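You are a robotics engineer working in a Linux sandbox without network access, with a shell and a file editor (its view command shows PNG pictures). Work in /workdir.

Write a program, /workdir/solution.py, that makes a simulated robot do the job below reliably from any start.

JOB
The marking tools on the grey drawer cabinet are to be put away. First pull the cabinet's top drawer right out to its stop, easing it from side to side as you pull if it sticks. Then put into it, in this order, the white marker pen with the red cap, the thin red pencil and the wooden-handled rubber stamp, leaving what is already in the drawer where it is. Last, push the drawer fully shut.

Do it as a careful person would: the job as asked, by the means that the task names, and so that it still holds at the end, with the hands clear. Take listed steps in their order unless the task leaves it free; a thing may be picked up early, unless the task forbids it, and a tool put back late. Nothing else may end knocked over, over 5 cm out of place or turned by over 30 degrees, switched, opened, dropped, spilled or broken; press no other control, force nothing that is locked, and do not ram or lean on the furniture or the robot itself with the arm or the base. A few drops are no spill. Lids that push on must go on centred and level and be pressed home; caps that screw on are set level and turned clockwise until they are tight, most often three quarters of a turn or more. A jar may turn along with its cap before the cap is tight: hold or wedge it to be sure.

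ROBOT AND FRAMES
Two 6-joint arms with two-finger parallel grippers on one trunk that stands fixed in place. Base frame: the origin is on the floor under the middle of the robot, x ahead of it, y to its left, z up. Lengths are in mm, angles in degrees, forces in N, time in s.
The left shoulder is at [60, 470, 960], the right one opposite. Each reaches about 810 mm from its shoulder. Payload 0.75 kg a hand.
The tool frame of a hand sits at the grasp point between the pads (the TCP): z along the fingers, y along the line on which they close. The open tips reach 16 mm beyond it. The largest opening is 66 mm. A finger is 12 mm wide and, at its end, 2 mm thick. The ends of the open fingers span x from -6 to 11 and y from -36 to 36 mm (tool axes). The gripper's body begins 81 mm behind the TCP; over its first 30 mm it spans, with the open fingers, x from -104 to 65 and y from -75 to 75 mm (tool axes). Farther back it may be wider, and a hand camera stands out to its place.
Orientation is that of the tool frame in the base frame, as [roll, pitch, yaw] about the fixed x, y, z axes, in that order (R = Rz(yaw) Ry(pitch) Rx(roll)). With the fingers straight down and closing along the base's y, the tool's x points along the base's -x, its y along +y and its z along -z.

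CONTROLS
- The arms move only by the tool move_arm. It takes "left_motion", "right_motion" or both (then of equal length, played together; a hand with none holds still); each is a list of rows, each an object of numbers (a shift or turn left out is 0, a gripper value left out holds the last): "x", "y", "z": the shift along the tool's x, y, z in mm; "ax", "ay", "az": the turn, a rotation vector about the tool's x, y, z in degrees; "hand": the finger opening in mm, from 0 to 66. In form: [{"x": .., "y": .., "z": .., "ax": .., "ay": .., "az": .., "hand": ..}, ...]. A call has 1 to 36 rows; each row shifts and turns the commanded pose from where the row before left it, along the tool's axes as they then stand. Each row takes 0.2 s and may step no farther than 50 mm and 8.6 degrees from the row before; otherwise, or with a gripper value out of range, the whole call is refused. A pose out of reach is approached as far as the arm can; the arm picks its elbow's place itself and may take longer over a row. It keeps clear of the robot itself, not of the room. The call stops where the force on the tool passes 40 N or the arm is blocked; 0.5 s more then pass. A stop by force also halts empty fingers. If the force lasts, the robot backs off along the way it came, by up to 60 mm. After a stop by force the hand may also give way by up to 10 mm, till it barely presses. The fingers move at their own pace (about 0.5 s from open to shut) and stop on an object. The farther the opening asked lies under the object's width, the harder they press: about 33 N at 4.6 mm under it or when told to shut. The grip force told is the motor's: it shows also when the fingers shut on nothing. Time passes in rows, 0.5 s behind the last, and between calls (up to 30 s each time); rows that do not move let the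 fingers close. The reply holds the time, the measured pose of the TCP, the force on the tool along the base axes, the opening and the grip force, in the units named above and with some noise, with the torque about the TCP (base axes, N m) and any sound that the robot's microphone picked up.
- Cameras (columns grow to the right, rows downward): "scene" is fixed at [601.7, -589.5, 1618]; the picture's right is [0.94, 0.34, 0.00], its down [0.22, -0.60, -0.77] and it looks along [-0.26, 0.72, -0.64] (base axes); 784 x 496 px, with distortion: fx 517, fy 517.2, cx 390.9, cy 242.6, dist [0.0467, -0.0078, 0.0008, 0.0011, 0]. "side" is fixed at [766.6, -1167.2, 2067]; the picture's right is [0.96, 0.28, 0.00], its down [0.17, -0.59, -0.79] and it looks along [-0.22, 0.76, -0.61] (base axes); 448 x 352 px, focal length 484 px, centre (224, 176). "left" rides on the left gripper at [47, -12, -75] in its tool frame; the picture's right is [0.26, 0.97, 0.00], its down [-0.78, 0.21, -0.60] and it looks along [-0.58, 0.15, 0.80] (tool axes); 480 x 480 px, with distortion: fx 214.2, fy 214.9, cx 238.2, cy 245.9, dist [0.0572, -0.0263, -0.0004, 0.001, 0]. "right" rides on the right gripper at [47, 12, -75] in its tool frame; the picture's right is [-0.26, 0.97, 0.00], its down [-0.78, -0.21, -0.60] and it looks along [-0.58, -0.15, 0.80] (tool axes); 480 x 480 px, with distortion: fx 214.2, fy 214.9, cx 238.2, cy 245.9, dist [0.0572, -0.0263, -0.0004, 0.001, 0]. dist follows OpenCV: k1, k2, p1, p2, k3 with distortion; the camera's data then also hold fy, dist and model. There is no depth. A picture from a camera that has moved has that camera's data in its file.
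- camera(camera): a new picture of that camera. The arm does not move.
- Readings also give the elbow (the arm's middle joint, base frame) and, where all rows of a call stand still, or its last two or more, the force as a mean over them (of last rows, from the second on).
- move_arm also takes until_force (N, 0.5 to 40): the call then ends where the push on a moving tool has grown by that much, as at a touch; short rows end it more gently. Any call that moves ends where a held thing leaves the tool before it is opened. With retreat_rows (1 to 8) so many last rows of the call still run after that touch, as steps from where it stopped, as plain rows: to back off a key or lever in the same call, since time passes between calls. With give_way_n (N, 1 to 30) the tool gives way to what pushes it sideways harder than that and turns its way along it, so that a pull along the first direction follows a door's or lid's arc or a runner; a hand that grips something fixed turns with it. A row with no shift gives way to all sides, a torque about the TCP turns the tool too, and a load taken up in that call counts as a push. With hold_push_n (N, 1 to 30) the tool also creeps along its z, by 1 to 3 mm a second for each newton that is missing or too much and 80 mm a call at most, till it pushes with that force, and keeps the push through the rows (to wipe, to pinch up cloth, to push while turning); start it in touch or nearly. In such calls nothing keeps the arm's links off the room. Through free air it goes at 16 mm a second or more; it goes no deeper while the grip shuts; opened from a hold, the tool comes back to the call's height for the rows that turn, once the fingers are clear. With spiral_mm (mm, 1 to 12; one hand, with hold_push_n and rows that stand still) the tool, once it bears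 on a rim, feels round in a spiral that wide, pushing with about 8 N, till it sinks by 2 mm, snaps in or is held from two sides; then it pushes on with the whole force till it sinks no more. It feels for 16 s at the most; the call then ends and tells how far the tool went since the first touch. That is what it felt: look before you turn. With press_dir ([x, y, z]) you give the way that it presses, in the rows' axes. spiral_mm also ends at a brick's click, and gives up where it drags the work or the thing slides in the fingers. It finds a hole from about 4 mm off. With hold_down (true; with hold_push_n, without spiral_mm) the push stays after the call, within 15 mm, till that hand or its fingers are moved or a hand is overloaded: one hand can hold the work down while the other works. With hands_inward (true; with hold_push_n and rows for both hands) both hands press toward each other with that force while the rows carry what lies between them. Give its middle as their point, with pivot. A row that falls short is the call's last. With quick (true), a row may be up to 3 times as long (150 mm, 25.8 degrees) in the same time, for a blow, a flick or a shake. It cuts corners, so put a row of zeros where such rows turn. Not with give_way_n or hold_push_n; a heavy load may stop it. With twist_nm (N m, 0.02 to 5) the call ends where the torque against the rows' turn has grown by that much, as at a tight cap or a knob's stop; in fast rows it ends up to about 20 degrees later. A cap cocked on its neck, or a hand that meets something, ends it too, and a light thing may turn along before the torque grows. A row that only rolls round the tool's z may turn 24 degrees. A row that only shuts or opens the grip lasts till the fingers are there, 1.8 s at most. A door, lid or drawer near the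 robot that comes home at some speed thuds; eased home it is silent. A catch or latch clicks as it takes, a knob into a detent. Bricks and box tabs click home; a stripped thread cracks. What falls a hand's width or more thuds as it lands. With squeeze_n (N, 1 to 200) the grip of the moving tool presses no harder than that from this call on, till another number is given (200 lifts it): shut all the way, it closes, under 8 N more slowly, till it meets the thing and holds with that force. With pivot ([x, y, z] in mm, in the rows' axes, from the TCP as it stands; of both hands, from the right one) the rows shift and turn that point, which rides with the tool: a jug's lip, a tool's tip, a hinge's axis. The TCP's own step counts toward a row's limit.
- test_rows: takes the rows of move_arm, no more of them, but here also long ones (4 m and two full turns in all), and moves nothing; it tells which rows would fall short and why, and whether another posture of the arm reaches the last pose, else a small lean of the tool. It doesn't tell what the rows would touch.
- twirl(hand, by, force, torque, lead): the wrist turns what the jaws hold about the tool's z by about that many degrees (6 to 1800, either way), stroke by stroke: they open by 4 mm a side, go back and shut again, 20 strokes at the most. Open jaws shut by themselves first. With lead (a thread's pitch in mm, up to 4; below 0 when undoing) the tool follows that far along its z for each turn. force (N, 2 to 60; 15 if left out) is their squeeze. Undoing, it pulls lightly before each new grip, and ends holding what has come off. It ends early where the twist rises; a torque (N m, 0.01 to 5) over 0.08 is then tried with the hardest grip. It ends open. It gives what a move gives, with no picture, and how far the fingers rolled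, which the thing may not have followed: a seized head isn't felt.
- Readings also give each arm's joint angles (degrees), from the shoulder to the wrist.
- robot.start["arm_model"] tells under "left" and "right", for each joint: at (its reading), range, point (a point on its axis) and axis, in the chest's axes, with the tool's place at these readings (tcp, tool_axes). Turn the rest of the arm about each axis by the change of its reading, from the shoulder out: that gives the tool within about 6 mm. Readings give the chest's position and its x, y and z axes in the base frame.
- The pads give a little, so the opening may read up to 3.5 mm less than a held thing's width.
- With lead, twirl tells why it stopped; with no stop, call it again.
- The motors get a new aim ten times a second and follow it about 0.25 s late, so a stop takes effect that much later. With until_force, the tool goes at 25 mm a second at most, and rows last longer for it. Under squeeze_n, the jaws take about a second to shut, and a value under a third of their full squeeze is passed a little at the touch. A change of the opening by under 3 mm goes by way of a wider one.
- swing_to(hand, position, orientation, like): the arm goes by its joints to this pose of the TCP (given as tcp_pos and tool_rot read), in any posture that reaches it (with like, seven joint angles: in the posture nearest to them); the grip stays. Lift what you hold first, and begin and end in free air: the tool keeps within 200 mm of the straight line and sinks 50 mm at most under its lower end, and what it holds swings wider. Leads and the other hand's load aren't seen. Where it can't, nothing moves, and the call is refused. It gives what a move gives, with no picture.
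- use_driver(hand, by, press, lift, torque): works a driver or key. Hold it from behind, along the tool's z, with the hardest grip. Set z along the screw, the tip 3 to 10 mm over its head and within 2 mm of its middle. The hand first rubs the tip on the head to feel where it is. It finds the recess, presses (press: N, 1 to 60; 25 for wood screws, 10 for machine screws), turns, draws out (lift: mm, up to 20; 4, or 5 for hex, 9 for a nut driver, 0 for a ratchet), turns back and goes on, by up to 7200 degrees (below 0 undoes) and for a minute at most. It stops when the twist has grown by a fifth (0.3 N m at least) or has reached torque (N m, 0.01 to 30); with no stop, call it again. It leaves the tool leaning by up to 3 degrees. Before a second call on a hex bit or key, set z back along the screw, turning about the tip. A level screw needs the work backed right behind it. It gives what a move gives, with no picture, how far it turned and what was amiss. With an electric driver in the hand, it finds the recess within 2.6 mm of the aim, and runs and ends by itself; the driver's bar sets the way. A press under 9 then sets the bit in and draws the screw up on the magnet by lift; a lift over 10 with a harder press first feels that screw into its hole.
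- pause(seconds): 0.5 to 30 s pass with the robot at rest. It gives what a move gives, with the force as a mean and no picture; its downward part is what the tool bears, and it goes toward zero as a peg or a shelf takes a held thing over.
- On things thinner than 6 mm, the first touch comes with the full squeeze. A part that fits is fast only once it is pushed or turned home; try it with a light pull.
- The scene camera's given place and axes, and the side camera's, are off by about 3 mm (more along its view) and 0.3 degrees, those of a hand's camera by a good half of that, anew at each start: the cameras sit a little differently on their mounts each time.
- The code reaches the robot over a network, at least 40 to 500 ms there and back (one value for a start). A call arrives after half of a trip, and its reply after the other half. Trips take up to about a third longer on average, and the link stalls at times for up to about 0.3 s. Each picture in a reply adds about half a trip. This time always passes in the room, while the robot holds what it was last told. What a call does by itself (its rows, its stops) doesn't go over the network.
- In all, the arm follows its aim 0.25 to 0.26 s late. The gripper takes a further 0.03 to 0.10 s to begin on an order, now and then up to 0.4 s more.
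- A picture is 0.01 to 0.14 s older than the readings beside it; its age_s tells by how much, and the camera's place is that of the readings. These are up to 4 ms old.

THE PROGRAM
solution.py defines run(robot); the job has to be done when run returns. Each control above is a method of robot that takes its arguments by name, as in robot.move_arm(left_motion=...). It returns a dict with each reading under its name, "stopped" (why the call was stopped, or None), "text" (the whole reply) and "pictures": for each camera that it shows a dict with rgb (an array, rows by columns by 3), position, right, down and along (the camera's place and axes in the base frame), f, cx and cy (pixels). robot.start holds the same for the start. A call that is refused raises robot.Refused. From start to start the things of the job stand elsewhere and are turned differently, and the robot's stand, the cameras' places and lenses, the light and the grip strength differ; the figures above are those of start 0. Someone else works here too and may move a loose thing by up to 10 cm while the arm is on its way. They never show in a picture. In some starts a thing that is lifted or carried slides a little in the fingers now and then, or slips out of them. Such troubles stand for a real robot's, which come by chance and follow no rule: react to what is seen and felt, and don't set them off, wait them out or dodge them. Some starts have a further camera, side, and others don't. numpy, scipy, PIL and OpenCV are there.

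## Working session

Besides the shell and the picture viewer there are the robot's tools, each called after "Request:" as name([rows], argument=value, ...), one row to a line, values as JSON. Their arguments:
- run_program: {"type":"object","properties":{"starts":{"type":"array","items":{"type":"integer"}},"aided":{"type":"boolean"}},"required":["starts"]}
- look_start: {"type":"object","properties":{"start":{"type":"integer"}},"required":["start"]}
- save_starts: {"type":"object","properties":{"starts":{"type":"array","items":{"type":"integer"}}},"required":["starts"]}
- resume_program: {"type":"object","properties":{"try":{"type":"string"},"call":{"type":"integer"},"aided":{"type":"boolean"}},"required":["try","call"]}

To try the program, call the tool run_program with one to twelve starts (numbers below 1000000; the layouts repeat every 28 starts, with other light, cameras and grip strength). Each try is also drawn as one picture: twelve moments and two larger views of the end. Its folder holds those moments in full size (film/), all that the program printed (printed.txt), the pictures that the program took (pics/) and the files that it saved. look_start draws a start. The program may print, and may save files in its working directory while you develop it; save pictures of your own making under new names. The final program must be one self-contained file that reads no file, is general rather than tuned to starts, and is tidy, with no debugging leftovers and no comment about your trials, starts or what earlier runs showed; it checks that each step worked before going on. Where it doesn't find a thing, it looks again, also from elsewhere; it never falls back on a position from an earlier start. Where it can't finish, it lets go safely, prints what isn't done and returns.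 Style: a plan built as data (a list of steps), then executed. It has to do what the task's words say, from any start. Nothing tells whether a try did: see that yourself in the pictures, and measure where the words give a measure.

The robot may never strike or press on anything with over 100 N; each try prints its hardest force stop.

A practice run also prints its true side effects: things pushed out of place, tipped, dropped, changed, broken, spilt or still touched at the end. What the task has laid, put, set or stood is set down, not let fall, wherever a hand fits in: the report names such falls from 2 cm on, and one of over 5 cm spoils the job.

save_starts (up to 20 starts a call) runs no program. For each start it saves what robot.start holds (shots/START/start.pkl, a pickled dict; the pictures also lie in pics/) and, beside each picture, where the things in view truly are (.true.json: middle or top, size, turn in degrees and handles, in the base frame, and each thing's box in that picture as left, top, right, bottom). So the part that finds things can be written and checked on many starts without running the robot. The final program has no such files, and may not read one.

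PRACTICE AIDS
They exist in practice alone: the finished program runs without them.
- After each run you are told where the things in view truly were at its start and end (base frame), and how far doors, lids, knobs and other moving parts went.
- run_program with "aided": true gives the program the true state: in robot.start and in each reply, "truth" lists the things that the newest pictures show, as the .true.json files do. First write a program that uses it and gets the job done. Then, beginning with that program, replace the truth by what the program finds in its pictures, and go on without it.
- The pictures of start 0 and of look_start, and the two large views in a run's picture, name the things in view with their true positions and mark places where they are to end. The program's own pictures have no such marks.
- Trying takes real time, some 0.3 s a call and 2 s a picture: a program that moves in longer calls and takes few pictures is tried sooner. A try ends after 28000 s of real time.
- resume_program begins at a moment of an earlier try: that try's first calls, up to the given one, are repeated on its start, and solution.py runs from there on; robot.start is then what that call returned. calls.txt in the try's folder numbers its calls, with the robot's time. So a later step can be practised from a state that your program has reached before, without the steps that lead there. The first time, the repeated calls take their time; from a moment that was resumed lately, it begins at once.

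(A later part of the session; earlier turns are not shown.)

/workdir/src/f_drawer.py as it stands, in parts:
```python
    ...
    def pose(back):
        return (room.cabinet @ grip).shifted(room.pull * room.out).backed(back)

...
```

Request:
run_program(starts=[0,11], aided=true)

```text
start 0: the program ran to its end; ended at 286 s after 129 calls; force stops 1, the hardest at 40 N; side effects: none; picture: runs/011_start0/film.png
truly, at the start (base frame, mm): top decal cabinet drawer middle [500.0, 317.0, 855.0], slid to 0.0 (shut 0.0, open 365.0); marker pen middle [541.0, 318.0, 959.0], turned 25.0 degrees; pencil middle [465.0, 440.0, 954.0], turned 13.0 degrees; rubber stamp middle [331.0, 412.0, 988.0], turned 37.0 degrees; tape dispenser middle [602.0, 500.0, 986.0], turned -90.0 degrees; second decal cabinet drawer middle [500.0, 317.0, 742.0], slid to 0.0 (shut 0.0, open 365.0)
truly, at the end (base frame, mm): top decal cabinet drawer middle [500.0, 317.0, 855.0], slid to -0.0 (shut 0.0, open 365.0); marker pen middle [485.0, 397.0, 837.0], turned -15.0 degrees; pencil middle [445.0, 455.0, 832.0], turned 178.0 degrees; rubber stamp middle [393.0, 509.0, 867.0], turned -94.0 degrees; measuring jug middle [310.0, -760.0, 952.0], turned -130.0 degrees; tape dispenser middle [602.0, 500.0, 986.0], turned -90.0 degrees; large rubber squeegee middle [424.0, 328.0, 831.0], turned -70.0 degrees; kettle switch middle [416.0, -792.0, 918.0], turned to 0.0 degrees (shut 0.0, open 14.0); kettle middle [515.0, -803.0, 994.0], turned -110.0 degrees
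truly, parts that move: top decal cabinet drawer slides from 0 (shut) to 365 (open) mm: 0 at the start, 0 to 365 on the way, -0 at the end; second decal cabinet drawer slides from 0 (shut) to 365 (open) mm: 0 at the start, 0 to 0 on the way, 0 at the end; third decal cabinet drawer slides from 0 (shut) to 365 (open) mm: 0 at the start, 0 to 0 on the way, 0 at the end; fourth decal cabinet drawer slides from 0 (shut) to 365 (open) mm: 0 at the start, 0 to 0 on the way, 0 at the end; kettle switch turns from 0 (shut) to 14 (open) degrees: 0 at the start, 0 to 0 on the way, 0 at the end
done: find the cabinet and the tools
done: pull the top drawer out to its stop
done: put the marker pen into the drawer
done: put the pencil into the drawer
done: put the rubber stamp into the drawer
done: push the drawer shut

start 11: the program ran to its end; ended at 280 s after 132 calls; force stops 1, the hardest at 40 N; side effects: none; picture: runs/011_start11/film.png
truly, at the start (base frame, mm): top decal cabinet drawer middle [550.0, 317.0, 855.0], slid to 0.0 (shut 0.0, open 365.0); marker pen middle [590.0, 265.0, 959.0], turned -60.0 degrees; pencil middle [499.0, 353.0, 954.0], turned 74.0 degrees; rubber stamp middle [408.0, 257.0, 988.0], turned -154.0 degrees; second decal cabinet drawer middle [550.0, 317.0, 742.0], slid to 0.0 (shut 0.0, open 365.0)
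truly, at the end (base frame, mm): top decal cabinet drawer middle [550.0, 317.0, 855.0], slid to -0.0 (shut 0.0, open 365.0); marker pen middle [467.0, 421.0, 837.0], turned -29.0 degrees; pencil middle [544.0, 446.0, 832.0], turned 120.0 degrees; rubber stamp middle [446.0, 505.0, 867.0], turned -14.0 degrees; measuring jug middle [360.0, -760.0, 952.0], turned -130.0 degrees; kettle lid middle [575.0, -777.0, 1095.0], turned to -0.0 degrees (shut 0.0, open 82.0); large rubber squeegee middle [474.0, 328.0, 831.0], turned -70.0 degrees
truly, parts that move: top decal cabinet drawer slides from 0 (shut) to 365 (open) mm: 0 at the start, 0 to 365 on the way, -0 at the end; second decal cabinet drawer slides from 0 (shut) to 365 (open) mm: 0 at the start, 0 to 0 on the way, 0 at the end; third decal cabinet drawer slides from 0 (shut) to 365 (open) mm: 0 at the start, 0 to 0 on the way, 0 at the end; fourth decal cabinet drawer slides from 0 (shut) to 365 (open) mm: 0 at the start, 0 to 0 on the way, 0 at the end; kettle lid turns from 0 (shut) to 82 (open) degrees: -0 at the start, -0 to -0 on the way, -0 at the end; kettle switch turns from 0 (shut) to 14 (open) degrees: 0 at the start, 0 to 0 on the way, 0 at the end
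done: find the cabinet and the tools
done: pull the top drawer out to its stop
done: put the marker pen into the drawer
done: put the pencil into the drawer
done: put the rubber stamp into the drawer
done: push the drawer shut
```

View /workdir/runs/011_start0/film.png

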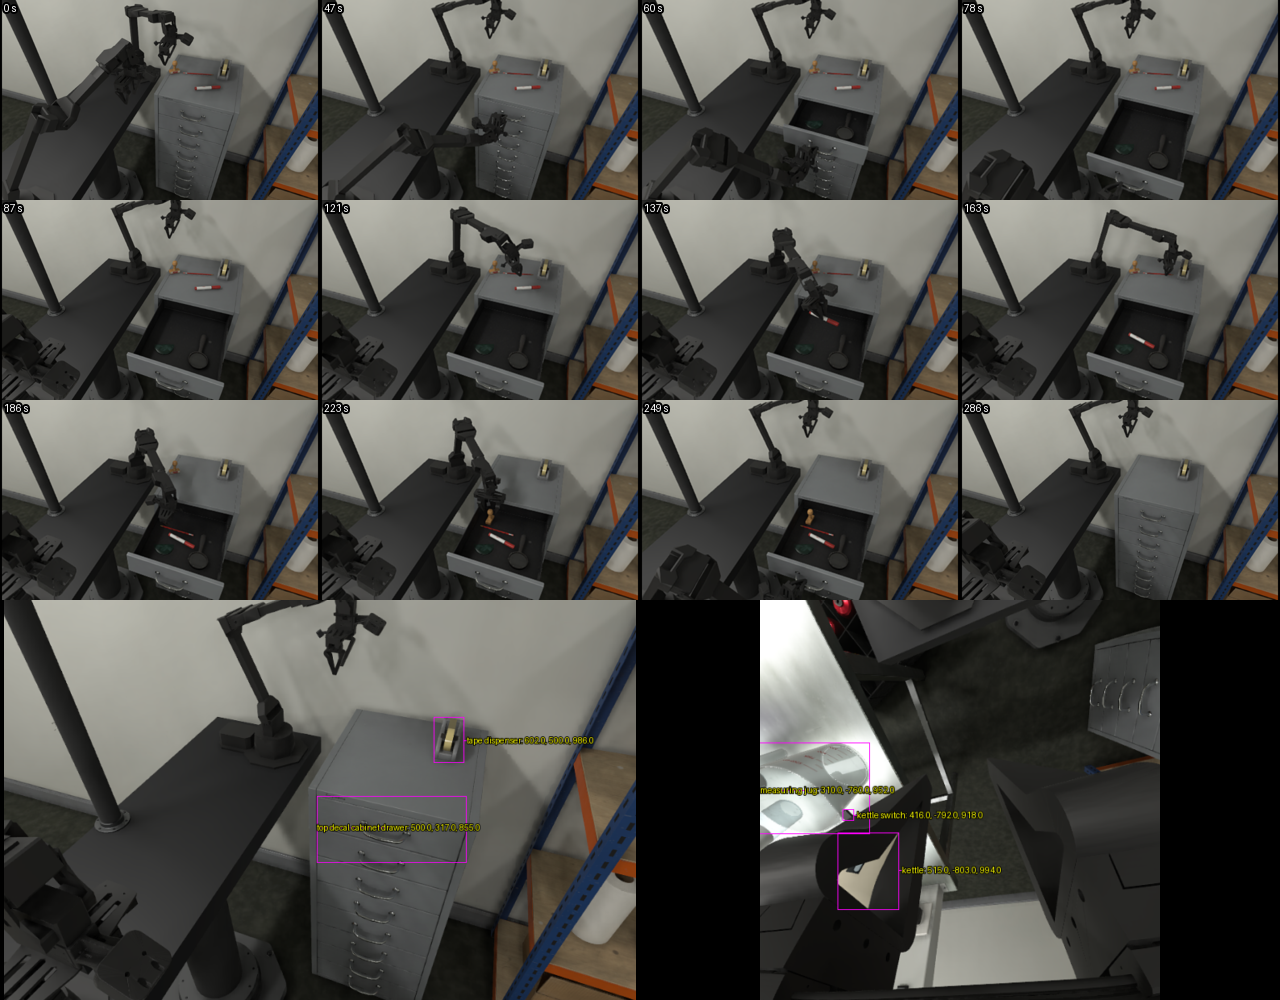

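```bash
cd /workdir && cat > dev/lg.sh <<'E'
#!/bin/bash
# compact log: lg.sh run [pattern] [width]
sed -E -e 's/slide_drawer\///; s/(put_away|open_drawer|shut_drawer)\///; s/until_force/uf/; s/\/(line|travel)\/follow/:/; s/ +/ /g; s/\(right hand\)|\(left hand\)//; s/the force on the tool/F/; s/; the commanded pose.*//; s/changed by as much as was asked/UF/; s/\(the readings.*//; s/\[ /[/g; s/ \]/]/g' /workdir/runs/$1/log.txt | awk '{ if ($1=="miss") {sub(/ sag.*/,""); printf "%s", $0} else if ($1=="out"||$1=="touch") printf " %s",$0; else printf "\n%s",$0 }' | grep -E "${2:-.}" | cut -c1-${3:-260}
E
dev/lg.sh 011_start0 . 200 | sed -E "s/ \[\[\(.*//" | head -150
```

```text
cabinet [496.9 187.4 0.] 359.71
 found marker 0 [42.1 134.6 959.] q 0.53 s 1.0 vs truth [-0.4 4.6]
 found pencil 0 [-28.3 255.4 954.] q 0.19 s 1.0 vs truth [3.7 1.9]
 found stamp 0 [-170.6 220. 1012.] q 0.51 s 0.78 vs truth [-7. -0.8]
 scan 1 ['marker', 'stamp']
 found marker 0 [40.7 132.7 959.] q 0.61 s 1.0 vs truth [-2.4 3.5]
 found pencil 0 [-30.5 254.8 954.] q 0.66 s 1.0 vs truth [1.4 1.9]
 found stamp 0 [-169.2 222. 1012.] q 0.65 s 1.0 vs truth [-4.7 -0.1]
 scan 2 ['marker', 'stamp', 'pencil']
>>> done: find the cabinet and the tools
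stroke right [-17.5 -39.1 873.7] [0.3 1. -0.2] 365.0 14.0
 30.8 l park/go/travel n0 [330.4 257.1 1119.8] lag [-0.2 -0.1 0.3] F [-0.2 0.1 3.1] w 66.0 dr 0.0
 33.0 l go: n7 [290.9 469.8 1157.7] lag [-6.4 1.8 3.7] F [10. -0.3 7.] w 66.0 dr 0.0
 33.9 r take_handle/go/travel n0 [286.8 -49.7 1113.3] lag [-0.5 -0.4 5.2] F [-13.4 -22.8 -15.5] w 66.0 dr 0.0
 41.0 r go: n31 [451.8 49.7 871.] lag [2.1 -1. 4.2] F [2.4 3.2 4.1] w 36.1 dr 0.0
 look3 r err [0. 0. 0. 0. 0. 0.] chg [-5.3 1.2 -1.8 0. -1.9 2.7 0.] sd [2.3 0.8 0.8 0.3 0.2 0.4 4.] 169 0.89 0.0
 43.2 r settle: n4 [466. 104.6 875.5] lag [1. 5. 11.7] F [-13. -16.5 6.] w 36.1 dr 0.0 miss [1.8 0.8 5.9]
 44.3 r settle: n2 [468.5 104.9 877.9] lag [3. 5.6 38.6] F [-3.4 -5.9 -5.2] w 36.1 dr 0.0 miss [-0.7 0.5 3.5]
 45.2 r settle: n1 [468. 105.3 878.2] lag [1.8 5.6 41.8] F [-1.5 -0.6 -6.8] w 36.1 dr 0.0 miss [-0.2 0.1 3.2]
 look4 r err [-5.3 1.2 -1.8 0. -1.9 2.7] chg [-1.1 0.3 -0.1 -0.2 -0.3 -0.2 0.] sd [1.6 0.5 0.4 0.2 0.1 0.3 4.] 145 0.76 0.0
 46.9 r settle: n3 [471.2 125. 880.7] lag [1.3 4.5 12.2] F [-13.7 -18.9 6.6] w 36.1 dr 0.0 miss [1.8 -0.5 -2.7]
 47.8 r settle: n1 [474.3 124.4 877.8] lag [3.7 1.6 13.5] F [-15.3 -16.8 7.7] w 36.1 dr 0.0 miss [-1.3 0.1 0.2]
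 49.3 r take_handle: n4 [478.3 148.4 873.9] lag [0.5 4.4 13.4] F [-14.3 -20.2 8.2] w 36.1 dr 0.0 miss [1.1 -0.1 -0.2]
 50.5 r take_handle/set_opening n2 [478.7 149.2 873.2] lag [0.1 3.6 14.1] F [-5.2 -10.7 5.9] w 7.3 dr -0.0
 53.8 r stroke/haul n13 [478.7 81.9 872.5] lag [1.2 0.3 23.9] F [17.7 19.9 -6.] w 7.3 dr 66.7 out 67.3 2.74
 57.1 r stroke/haul n13 [478.5 12.9 872.2] lag [2.2 -0.7 21.9] F [15.8 16. -8.] w 7.3 dr 135.7 out 136.3 3.59
 60.4 r stroke/haul n13 [478.5 -56.4 872.] lag [2.7 -1.4 20.2] F [16.5 13.2 -9.] w 7.3 dr 204.6 out 205.6 3.97
 63.6 r stroke/haul n13 [478.1 -124.8 871.7] lag [3.7 -3. 18.6] F [17.1 10.4 -10.1] w 7.3 dr 273.2 out 274.0 5.09
 66.9 r stroke/haul n13 [477.6 -194.4 871.4] lag [4.3 -3.4 17.] F [15.1 8.5 -10.3] w 7.3 dr 342.5 out 343.6 4.84
 68.4 r stroke/haul n4 [477.6 -205.7 871.4] lag [4.1 -4.5 15.1] F [14.9 9.5 -3.6] w 7.3 dr 353.7 out 354.9 5.82
 69.5 r stroke/haul n2 [477.6 -209.9 871.5] lag [4.2 -3.3 14.8] F [6.2 6.4 -0.7] w 7.3 dr 357.9 out 359.1 4.57
 70.5 r stroke/haul n2 [477.6 -212.3 871.3] lag [4.2 -3.9 15.] F [9.1 6.9 -1.5] w 7.3 dr 360.2 out 361.5 5.15
 71.6 r stroke/haul n2 [477.5 -216.1 871.4] lag [4.3 -3.1 14.6] F [6.6 6.2 -0.2] w 7.3 dr 364.2 out 365.3 4.31
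 72.7 r stroke/haul n2 [477.2 -217.1 871.3] lag [4.5 -5.1 14.7] F [9.9 10.5 -2.] w 7.3 dr 365.0 out 366.3 6.3
 73.8 r stroke/haul n2 [477.1 -217.2 871.4] lag [4.3 -8. 14.5] F [13.6 15.1 -4.] w 7.3 dr 365.0 out 366.4 9.19
 74.8 r leave_handle n2 [477.3 -216.9 871.4] lag [4. 0.8 14.6] F [6. -0.6 -0.5] w 7.3 dr 365.0
 76.1 r leave_handle/set_opening n2 [477.4 -216.8 871.6] lag [3.9 0.7 14.4] F [0.9 0.1 -4.7] w 36.3 dr 365.0
 77.8 r leave_handle: n5 [470.6 -245.1 879.7] lag [2.3 -1.1 16.3] F [14.1 2.5 -11.4] w 36.3 dr 365.0 miss [-0.1 -0.5 -3.6]
 79.2 r leave_handle: n4 [458.7 -293.3 888.] lag [2.2 -1.1 14.9] F [12.6 0.6 -12.1] w 36.3 dr 365.0 miss [0.4 0.1 -1.]
 look5 r err [-6.2 1.5 -1.8 -0.2 -2.1 2.4] chg [-0.9 0.9 1.6 -0.2 0.2 2.1 -1.6] sd [2.2 2.7 0.5 0.2 0.1 0.3 2.6] 164 0.84 0.8
 86.8 r go: n31 [286.9 -467.8 1165.1] lag [-3.9 -0.8 8.3] F [1.2 -1.3 -9.] w 36.3 dr 365.0
 found marker 0 [40.7 133.1 959.] q 0.66 s 1.0 vs truth [-2.2 3.8]
 found pencil 0 [-29.6 254.8 954.] q 0.72 s 1.0 vs truth [2.3 1.6]
 found stamp 0 [-169.2 221.9 1012.] q 0.65 s 1.0 vs truth [-4.7 -0.2]
 scan 6 ['marker', 'stamp', 'pencil']
 found marker 0 [41.6 134.5 959.] q 0.56 s 1.0 vs truth [-0.9 4.8]
 found pencil 0 [-27.8 256. 954.] q 0.26 s 1.0 vs truth [4.3 2.4]
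 found stamp 0 [-168.8 223.1 1012.] q 0.52 s 1.0 vs truth [-3.7 0.5]
 scan 7 ['marker', 'stamp']
 94.5 l go: n20 [435.6 162.5 1060.3] lag [-0. -2. 2.7] F [0.2 0.9 4.9] w 66.0 dr 365.0
 look8 l err [0. 0. 0. 0. 0. 0.] chg [1.4 2.8 -6.9 2.4 1.2 -0.5 -0.3] sd [1.2 0.3 0.5 0.1 0.2 0.1 0.9] 246 0.85 0.85
 scan 8 ['marker', 'stamp']
 97.0 l go: n3 [365.1 207.6 1070.3] lag [-4.1 2.2 12.1] F [12.5 -8.5 3.6] w 66.0 dr 365.0
 look9 l err [1.4 2.8 -6.9 2.4 1.2 -0.5] chg [1.8 1. 0.5 1. -0.3 0.6 0.] sd [1.3 0.9 2. 0.5 0.4 0.1 1.] 207 0.81 0.88
 found marker 0 [-92.2 277.6 959.] q -0.53 s 0.0 vs truth [-61.9 190.8]
 found stamp 0 [-168.4 227.3 1012.] q 0.74 s 0.95 vs truth [-0.9 3.7]
 scan 9 ['marker', 'stamp']
 106.8 l go: n36 [354.8 147.5 1061.3] lag [-0.5 -1.2 1.6] F [2.2 -0.7 8.5] w 66.0 dr 365.0
 110.6 l go: n16 [335.3 110.6 1065.9] lag [-0.7 -1.3 3.4] F [1.2 -0.6 5.9] w 66.0 dr 365.0
 look10 l err [3.1 3.8 -6.2 3.4 0.9 0.1] chg [1.3 1. 0.9 -0.2 -1.4 0.1 -0.3] sd [0.6 0.8 1. 0.2 0.1 0.1 0.9] 249 0.83 0.94
 scan 10 ['marker', 'stamp']
>>> done: pull the top drawer out to its stop
grasp marker [-4.5 -0. 7.9] [0.5 0.2 -0.9] gap 25.48 slack 41.66 awk 2.0 55.67
 121.1 l go: n36 [487.2 298.1 1058.3] lag [2.2 0.7 6.2] F [-10.8 6.9 -6.4] w 38.1 dr 365.0
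 look11 l err [2.8 2.9 -2.3 1.6 -0.9 0.1] chg [-0.3 -0.1 2.6 1.5 -0.2 0.7 0.] sd [4.1 1.6 1.6 0.3 0.6 0.3 1.] 66 0.66 0.83
 found marker 0 [39.3 132.2 959.] q 0.6 s 1.0 vs truth [-3.8 3.6]
 found pencil 0 [-31.6 255.8 954.] q 0.82 s 0.8 vs truth [0.6 3.1]
 found stamp 0 [211.2 169.8 1012.] q -0.22 s 0.16 vs truth [268.1 -270.3]
 scan 11 ['marker', 'stamp', 'pencil']
 aim [-2.2 -2.3 0.] 0.63
 124.3 l settle: n4 [514.5 310.4 1001.] lag [1. 1.3 0.8] F [2.1 -1.5 5.4] w 38.1 dr 365.0 miss [-0.4 -0.9 -0.1]
 look12 l err [1.5 1.8 1.1 2.6 -0.7 0.8] chg [-0. -0. -0.1 0. 0.1 -0. 0.] sd [2.5 2.6 2. 0.8 0.6 1. 1.] 12 0.41 0.0
 found marker 0 [39.4 133. 959.] q 0.58 s 1.0 vs truth [-3.4 4.3]
 found pencil 0 [19.6 269.5 954.] q 0.8 s 0.59 vs truth [53.6 5.]
 found stamp 0 [235.1 194.5 1012.] q -0.09 s 0.78 vs truth [302.1 -264.9]
 scan 12 ['marker', 'stamp', 'pencil']
 aim [0.1 0.8 0.] 0.4
 126.9 l settle: n1 [521.6 314.1 987.1] lag [1. 1. 0.6] F [1.9 -1.5 5.5] w 38.1 dr 365.0 miss [-0.1 -0.5 -0.2]
 128.4 l touch_down: n4 [532.8 318.3 973.2] lag [4.6 -0.7 6.2] F [-11.2 4.4 -0.3] w 38.1 dr 365.0 miss [-0.8 0.2 -1.3]
 129.4 l pick_up/touch_down n2 [535.1 317.8 971.9] lag [2.3 -0.2 3.5] F [-2.2 1.8 3.6] w 38.1 dr 365.0  touch [3.1 -0.7 5.]
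 130.7 l pick_up/set_opening n2 [535.2 317.8 966.7] lag [2.2 -0.2 3.7] F [-4.9 2.1 3.1] w 15.6 dr 365.0
 132.8 l pick_up: n7 [518.4 308.1 995.7] lag [0.7 -0.8 24.3] F [1.5 0.4 -9.2] w 15.6 dr 365.0 miss [0.8 2.4 1.]
place [-14. -154. 837.] [0.5 -0.1 -0.9] [-0. -0. -15.] slack 30.1
 136.9 l go: n14 [479.3 34.7 996.] lag [-0.6 -2.6 8.7] F [-15. 18.8 -6.4] w 15.6 dr 365.0
 look13 l err [1.5 1.8 -3.9 2.5 -0.7 0.8] chg [-0.3 -0.6 1.7 -0.2 -0.6 -0.1 -0.1] sd [2.7 2.6 0.8 0.4 0.5 0.5 1.] 74 0.54 0.55
 139.5 l settle: n7 [477.7 35.3 877.7] lag [0.1 -2. 3.5] F [2.2 -1.6 4.6] w 15.6 dr 365.0 miss [1. -0.8 1.2]
 look14 l err [0.9 0.8 -1.4 1.8 -1.2 0.5] chg [0. 0. 0. 0. 0. 0. 0.] sd [2.9 2.9 2.5 1.2 1.2 1.2 1.] 0 0.0 0.0
 140.7 l settle: n1 [478.5 34.6 860.] lag [0. -1.9 4.] F [2.2 -2.4 5.7] w 15.6 dr 365.0 miss [0.3 -0.1 0.9]
 141.7 l touch_down: n2 [478.7 35.9 848.5] lag [1.5 -2. 5.1] F [-4.9 7.9 3.5] w 15.6 dr 365.0 miss [0.1 -1.4 1.4]
 142.9 l set_down/touch_down n2 [479.4 35.5 848.4] lag [0.8 -1.6 1.2] F [-2.9 3.4 7.8] w 15.6 dr 365.0  touch [0.6 1. 3.5]
 144.2 l set_down/set_opening n2 [479.1 35.9 845.2] lag [1.1 -2. 4.4] F [-5. 5.2 6.8] w 37.4 dr 365.0
 146.3 l set_down: n7 [479.1 36. 870.9] lag [4.3 -5.1 35.1] F [-0.3 0.5 -8.1] w 37.6 dr 365.0 miss [0. -0.1 4.3]
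 148.5 l set_down: n7 [478.9 34.9 996.5] lag [0.4 1.2 34.3] F [7.2 -8. -4.2] w 37.6 dr 365.0 miss [-0.1 -0.4 0.4]
 look15 l err [0.9 0.8 -1.4 1.8 -1.2 0.5] chg [0.1 -0. 0.1 0. -0. 0. -0.1] sd [1.8 1.8 0.7 0.3 0.3 0.5 1.] 76 0.6 0.62
 found marker 0 [-9.5 -155.8 837.] q 0.77 s 0.51 vs truth [2.6 0.2]
 scan 15 ['stamp', 'pencil', 'marker']
>>> done: put the marker pen into the drawer
grasp pencil [45. 0. 12.] [0. 0. -1.] gap 14.25 slack 28.43 awk 3.21 49.72
 153.8 l go: n13 [508.2 455.3 1058.2] lag [-5.8 0.6 17.2] F [20.8 -1. 6.] w 27.5 dr 365.0
 look16 l err [1. 0.8 -1.4 1.8 -1.2 0.5] chg [-1.2 0.8 -0.6 0.5 1.6 -0.1 0.] sd [4.8 4.6 3.9 1.1 0.8 1.2 1.] 27 0.56 0.0
 found pencil 0 [-30.7 253.2 954.] q 0.93 s 0.73 vs truth [0.9 0.4]
 scan 16 ['stamp', 'pencil', 'marker']
 aim [0.9 -2.6 0.] -0.68
 156.4 l settle: n4 [508.9 450.2 998.1] lag [-0.2 -1.9 11.6] F [14.3 0.7 4.4] w 27.5 dr 365.0 miss [0.7 0.5 1.9]
 157.3 l settle: n1 [509.7 450.8 1003.6] lag [2.4 -0.8 5.9] F [-17.3 0.9 -4.9] w 27.5 dr 365.0 miss [-0.1 -0.1 -3.6]
 158.2 l settle: n1 [509.4 450.8 998.3] lag [0.5 -0.7 2.9] F [4.2 -0.2 5.6] w 27.5 dr 365.0 miss [0.2 -0.1 1.7]
 look17 l err [-0.7 1.2 -1.4 1.6 0.8 0.2] chg [0.1 0.2 0.3 0.2 -0.1 -0. 0.] sd [2.6 2.5 2. 0.7 0.6 1.1 1.] 4 0.11 0.0
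 found pencil 0 [-30.9 254.5 954.] q 0.96 s 0.45 vs truth [0.9 1.6]
 found stamp 0 [188.6 269.3 1012.] q -0.19 s 0.19 vs truth [309.8 -177.2]
 scan 17 ['stamp', 'pencil', 'marker']
 aim [-0.3 1.2 0.] 0.41
 160.2 l settle: n1 [509.5 452.6 987.2] lag [0.4 0.9 1.2] F [2.8 -0.8 5.1] w 27.5 dr 365.0 miss [-0.2 -0.3 -1.2]
 161.5 l touch_down: n3 [509. 452.7 971.4] lag [0.8 -0.7 1.1] F [3.2 1. 6.1] w 27.5 dr 365.0 miss [0.3 -0.4 -0.4]
 162.6 l pick_up/touch_down n2 [509.9 452.6 967.4] lag [-0.1 -0.6 1.1] F [2.2 1.2 5.5] w 27.5 dr 365.0
 163.7 l pick_up/touch_down n2 [509.7 452.4 965.1] lag [0.1 -0.4 -0.6] F [7.8 0.2 14.2] w 27.3 dr 365.0
 164.7 l pick_up/touch_down n2 [509.7 452.4 965.] lag [0.1 -0.4 -4.5] F [8.1 0.1 18.3] w 27.3 dr 365.0  touch [0.4 0.1 -1.]
 166.2 l pick_up/set_opening n2 [510.8 445.5 966.] lag [-1. 6.5 -4.5] F [3.2 -2.8 12.] w 6.2 dr 365.0
 168.2 l pick_up: n7 [510.6 447.2 996.3] lag [0.6 -0.7 22.8] F [1. -0.4 -8.] w 6.2 dr 365.0 miss [-0.3 -1.4 -0.3]
place [-54. -94. 832.] [0. 0. -1.] [0. 0. 180.] slack 33.2
 176.2 l go: n31 [397.1 92.3 996.6] lag [-0.5 -3. 6.8] F [-15. 17.5 -7.3] w 6.2 dr 365.0
 look18 l err [-0.6 1.2 -0.4 1.5 0.8 0.2] chg [2.8 4.7 2.8 -0.1 -0.4 0.8 0.1] sd [2.4 0.7 0.8 0.2 0.6 0.3 0.5] 112 0.73 0.64
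 178.8 l settle: n7 [398.4 93.5 878.] lag [-1.2 -1.7 1.2] F [2.4 -1.5 5.2] w 6.2 dr 365.0 miss [-0.4 -0.3 0.]
 look19 l err [2.4 5.4 2.6 0.8 0.1 0.9] chg [0.2 -0.5 -0.5 -0.3 -0.1 0.1 -0.1] sd [2.4 2.4 2.1 0.8 1. 0.9 1.] 8 0.44 0.44
 180.2 l settle: n1 [397.3 92.8 859.9] lag [-1.1 -1.9 1.3] F [1.7 -2.5 5.2] w 6.2 dr 365.0 miss [0.7 0.4 0.1]
 181.2 l touch_down: n2 [397.7 93.4 848.4] lag [1.2 -0.3 1.9] F [1.9 -2.4 5.4] w 6.2 dr 365.0 miss [0.3 -0.2 0.6]
 182.3 l set_down/touch_down n2 [397.8 93.6 847.2] lag [1.1 -0.5 -0.9] F [2.1 -2.5 10.3] w 6.2 dr 365.0  touch [-0.2 0.4 3.2]
 183.6 l set_down/set_opening n2 [399.6 95.9 847.5] lag [-0.7 -2.8 -1.2] F [1.1 -0.3 13.1] w 27.3 dr 365.0
 185.7 l set_down: n7 [400.1 97.3 874.9] lag [4.4 -5.8 27.3] F [-0.3 0.4 -7.7] w 28.2 dr 365.0 miss [-0.5 -1.4 2.6]
 187.6 l set_down: n6 [397.2 93.3 993.7] lag [-0.1 -2. 23.4] F [-2.4 2. -6.9] w 28.2 dr 365.0 miss [0.8 -0.1 2.3]
 look20 l err [2.3 5.3 2.5 0.8 0.1 0.9] chg [0.7 -0.1 -0.2 0.1 -0.1 0.1 0.1] sd [1.6 1.2 1.6 0.4 0.5 0.3 0.8] 88 0.68 0.71
 found marker 0 [-10.4 -159.8 837.] q 0.67 s 0.53 vs truth [2.8 -3.9]
 found pencil 0 [-57.4 -100.8 832.] q 0.99 s 0.9 vs truth [5.2 3.7]
 scan 20 ['stamp', 'marker', 'pencil']
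>>> done: put the pencil into the drawer
grasp stamp [0. 0. -3.] [0. 0. -1.] gap 25.54 slack 27.55 awk 0.0 51.15
 192.4 l go: n11 [326.2 414.7 1104.7] lag [-5.2 1.2 6.2] F [10.6 -3.4 5.3] w 60.1 dr 365.0
 look21 l err [3. 5.1 2.3 0.9 -0.1 1.] chg [-1.5 2. 0.4 2.7 1.7 0.3 0.] sd [3.3 5.5 2.5 0.9 1.2 0.3 1.] 104 0.9 0.0
 found stamp 0 [-166.9 226.3 1012.] q 0.93 s 1.0 vs truth [-0.3 1.9]
 found marker 0 [-14. -156. 837.] q 0.76 s 0.73 vs truth [-1.7 -1.1]
 found pencil 0 [67.1 -195.5 832.] q 0.29 s 0.47 vs truth [-122.6 93.8]
 scan 21 ['stamp', 'marker', 'pencil']
 aim [1.5 -1.1 0.] 0
 195.5 l settle: n4 [329.7 414.6 1048.3] lag [0.9 -1.4 -0.7] F [-0.3 0.3 6.] w 60.1 dr 365.0 miss [-0.1 -1.2 0.7]
 look22 l err [-0.3 4. 1.3 3.1 1.7 0.7] chg [-0.5 0.2 0. 0.1 0.3 -0.5 0.] sd [1.3 2.5 1.3 0.6 0.7 0.2 1.] 111 0.88 0.0
 found stamp 0 [-166.7 226.2 1012.] q 0.89 s 1.0 vs truth [-0.2 1.8]
 scan 22 ['stamp', 'marker', 'pencil']
 aim [0.3 -0. 0.] 0
 197.6 l settle: n1 [330.3 412.3 1029.3] lag [-0. -1.7 -1.2] F [-0.1 0.6 6.4] w 60.1 dr 365.0 miss [-0.4 1. -0.3]
 199.0 l pick_up: n4 [329.3 413.4 1008.5] lag [1. -0.4 -0.6] F [-0.1 0.2 6.5] w 60.1 dr 365.0 miss [0.6 -0.1 0.5]
 200.8 l pick_up/set_opening n2 [329.6 413.7 1008.] lag [0.7 -0.7 -0.1] F [-0.2 0.3 5.7] w 24.4 dr 365.0
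```

```bash
cd /workdir; ls; ls src dev runs; wc -l src/*.py; cat dev/build.py; cat dev/log.py; cat dev/lg.sh
```

```text
dev
pics
runs
shots
solution.py
src
start0
dev:
a.png
b.png
bot0.py
build.py
c1.png
c2.png
clutter.pkl
common.py
e1.py
e2.py
e3.py
edit.py
fake.py
geo0.py
geo1.py
kin0.py
lg.sh
lib0.py
log.py
m0.png
m12.png
m18.png
m24.png
m6.png
mm.py
o1.txt
o2.txt
o3.txt
rep.sh
show.py
src_bak1
summ.py
summ2.py
t1.py
t10.py
t11.py
t12.py
t13.py
t14.py
t15.py
t16.py
t2.py
t3.py
t4.py
t5.py
t6.py
t7.py
t8.py
t9.py
v1.py
v2.py
v3.py
v4.py
v5.py
v6.py
vis0.py
x1.py
x2.py

runs:
003_start3
004_start3
005_start4
006_start3
006_start4
007_start0
008_start1
008_start17
008_start6
008_start9
009_start3
009_start5
010_start11
010_start17
010_start2
010_start9
011_start0
011_start11

src:
a_geom.py
b_view.py
c_things.py
d_hand.py
e_room.py
f_drawer.py
g_tools.py
  289 src/a_geom.py
  315 src/b_view.py
  271 src/c_things.py
  173 src/d_hand.py
  187 src/e_room.py
  150 src/f_drawer.py
  235 src/g_tools.py
 1620 total
import sys,glob,re
# usage: build.py final | dev [extra.py]
s=''.join(open(f).read() for f in sorted(glob.glob('/workdir/src/[a-z]_*.py')))
if sys.argv[1]=='final':
    s=''.join(l for l in s.splitlines(True) if not l.rstrip().endswith('#DEV'))
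else:
    s+='\n'+''.join(open(f).read() for f in sys.argv[2:])+open('/workdir/dev/log.py').read()
open('/workdir/solution.py','w').write(s); compile(s,'solution.py','exec'); print(len(s.splitlines()),'lines')
import pickle,time as _time
np.set_printoptions(precision=1,suppress=True,linewidth=220)
_LOG=[]; _F=open('log.txt','w'); _S={'truth':{}, 'n':0}
def note(*a):
    print(*[round(float(x),2) if isinstance(x,(float,np.floating)) else x for x in a],file=_F,flush=True)
def _truth(rep):
    for t in rep.get('truth',[]) or []: _S['truth'][t['name']]=t
def _dr():
    t=_S['truth'].get('top decal cabinet drawer'); return t and t['now']
def note_move(h,n,opt):
    l=h.readings; _truth(l)
    extra=[x[:330] for x in l['text'].split('\n') if not x.startswith(('left_','right_','chest','time_s','stops so far')) and 'joints allow' not in x]
    import traceback; who='/'.join(f.name for f in traceback.extract_stack()[-5:-2])
    note(f" {l['time_s']} {h.side[0]} {who} n{n}",opt or '',h.pose.p,'lag',h.aim.p-h.read.p,'F',h.reading('contact_force'),'w',h.width,'dr',_dr(),*extra)
def note_look(h,v,fit,prior):
    _S['n']+=1
    note(f' look{_S["n"]}',h.side[0],'err',h.error,'chg',fit.change,'sd',np.sqrt(np.diag(fit.doubt)),fit.matched,fit.share,fit.drawer_share)
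    keep(f'look{_S["n"]}',v)
def keep(tag,v):
    r=_S.get('room')
    _LOG.append(dict(tag=tag,view={k:x for k,x in v.__dict__.items() if k not in('pose','grey')},pose=(v.pose.p,v.pose.R),truth=dict(_S['truth']),out=r and r.out,cab=r and r.cabinet and (r.cabinet.p,r.cabinet.R)))
def note_cabinet(room,merit):
    _S['room']=room; _truth(room.robot.start); note('cabinet',room.cabinet and room.cabinet.p,merit)
class Spy:
    def __init__(s,r): s._r=r
    def __getattr__(s,k): return getattr(s._r,k)
    def camera(s,**k):
        rep=s._r.camera(**k); _truth(rep); return rep
_run=run
def run(robot):
    t=_time.process_time()
    try: _run(Spy(robot))
    finally:
        pickle.dump(_LOG,open('log.pkl','wb')); note('cpu',_time.process_time()-t)
_TN={'marker':'marker pen','pencil':'pencil','stamp':'rubber stamp'}
def note_found(room,name,found,known):
    if not found: return
    r=max(found,key=lambda t:t.merit); t=_S['truth'].get(_TN[name]); e=''
    if r.quality<.1 and not known: return
    if t: e=((r.pose.p-t['centre'])@turn(UP*t['yaw']))[:2]
    note('   found',name,SHAPES[name].index(r.shape),room.cabinet.local(r.pose.p),'q',r.quality,'s',r.seen,'vs truth',e)
def note_scan(room,v):
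    if v.pivot is None: _S['n']+=1; keep(f'look{_S["n"]}',v)
    _LOG[-1]['tools']={n:(SHAPES[n].index(t.shape),t.pose.p,t.pose.R) for n,t in room.tools.items()}
    _LOG[-1]['clutter']=[s.clutter.astype(np.float16) for s in room.surfaces]
    note('   scan',_S['n'],list(room.tools),[[(room.cabinet.local(b.frame.p)[:2].round().tolist(),(2*b.half[:2]).round().tolist()) for b in s.boxes] for s in room.surfaces])
_print=print
def print(*a,**k):
    _print(*a,**k)
    if 'file' not in k: note('>>>',*a)
#!/bin/bash
# compact log: lg.sh run [pattern] [width]
sed -E -e 's/slide_drawer\///; s/(put_away|open_drawer|shut_drawer)\///; s/until_force/uf/; s/\/(line|travel)\/follow/:/; s/ +/ /g; s/\(right hand\)|\(left hand\)//; s/the force on the tool/F/; s/; the commanded pose.*//; s/changed by as much as was asked/UF/; s/\(the readings.*//; s/\[ /[/g; s/ \]/]/g' /workdir/runs/$1/log.txt | awk '{ if ($1=="miss") {sub(/ sag.*/,""); printf "%s", $0} else if ($1=="out"||$1=="touch") printf " %s",$0; else printf "\n%s",$0 }' | grep -E "${2:-.}" | cut -c1-${3:-260}
```

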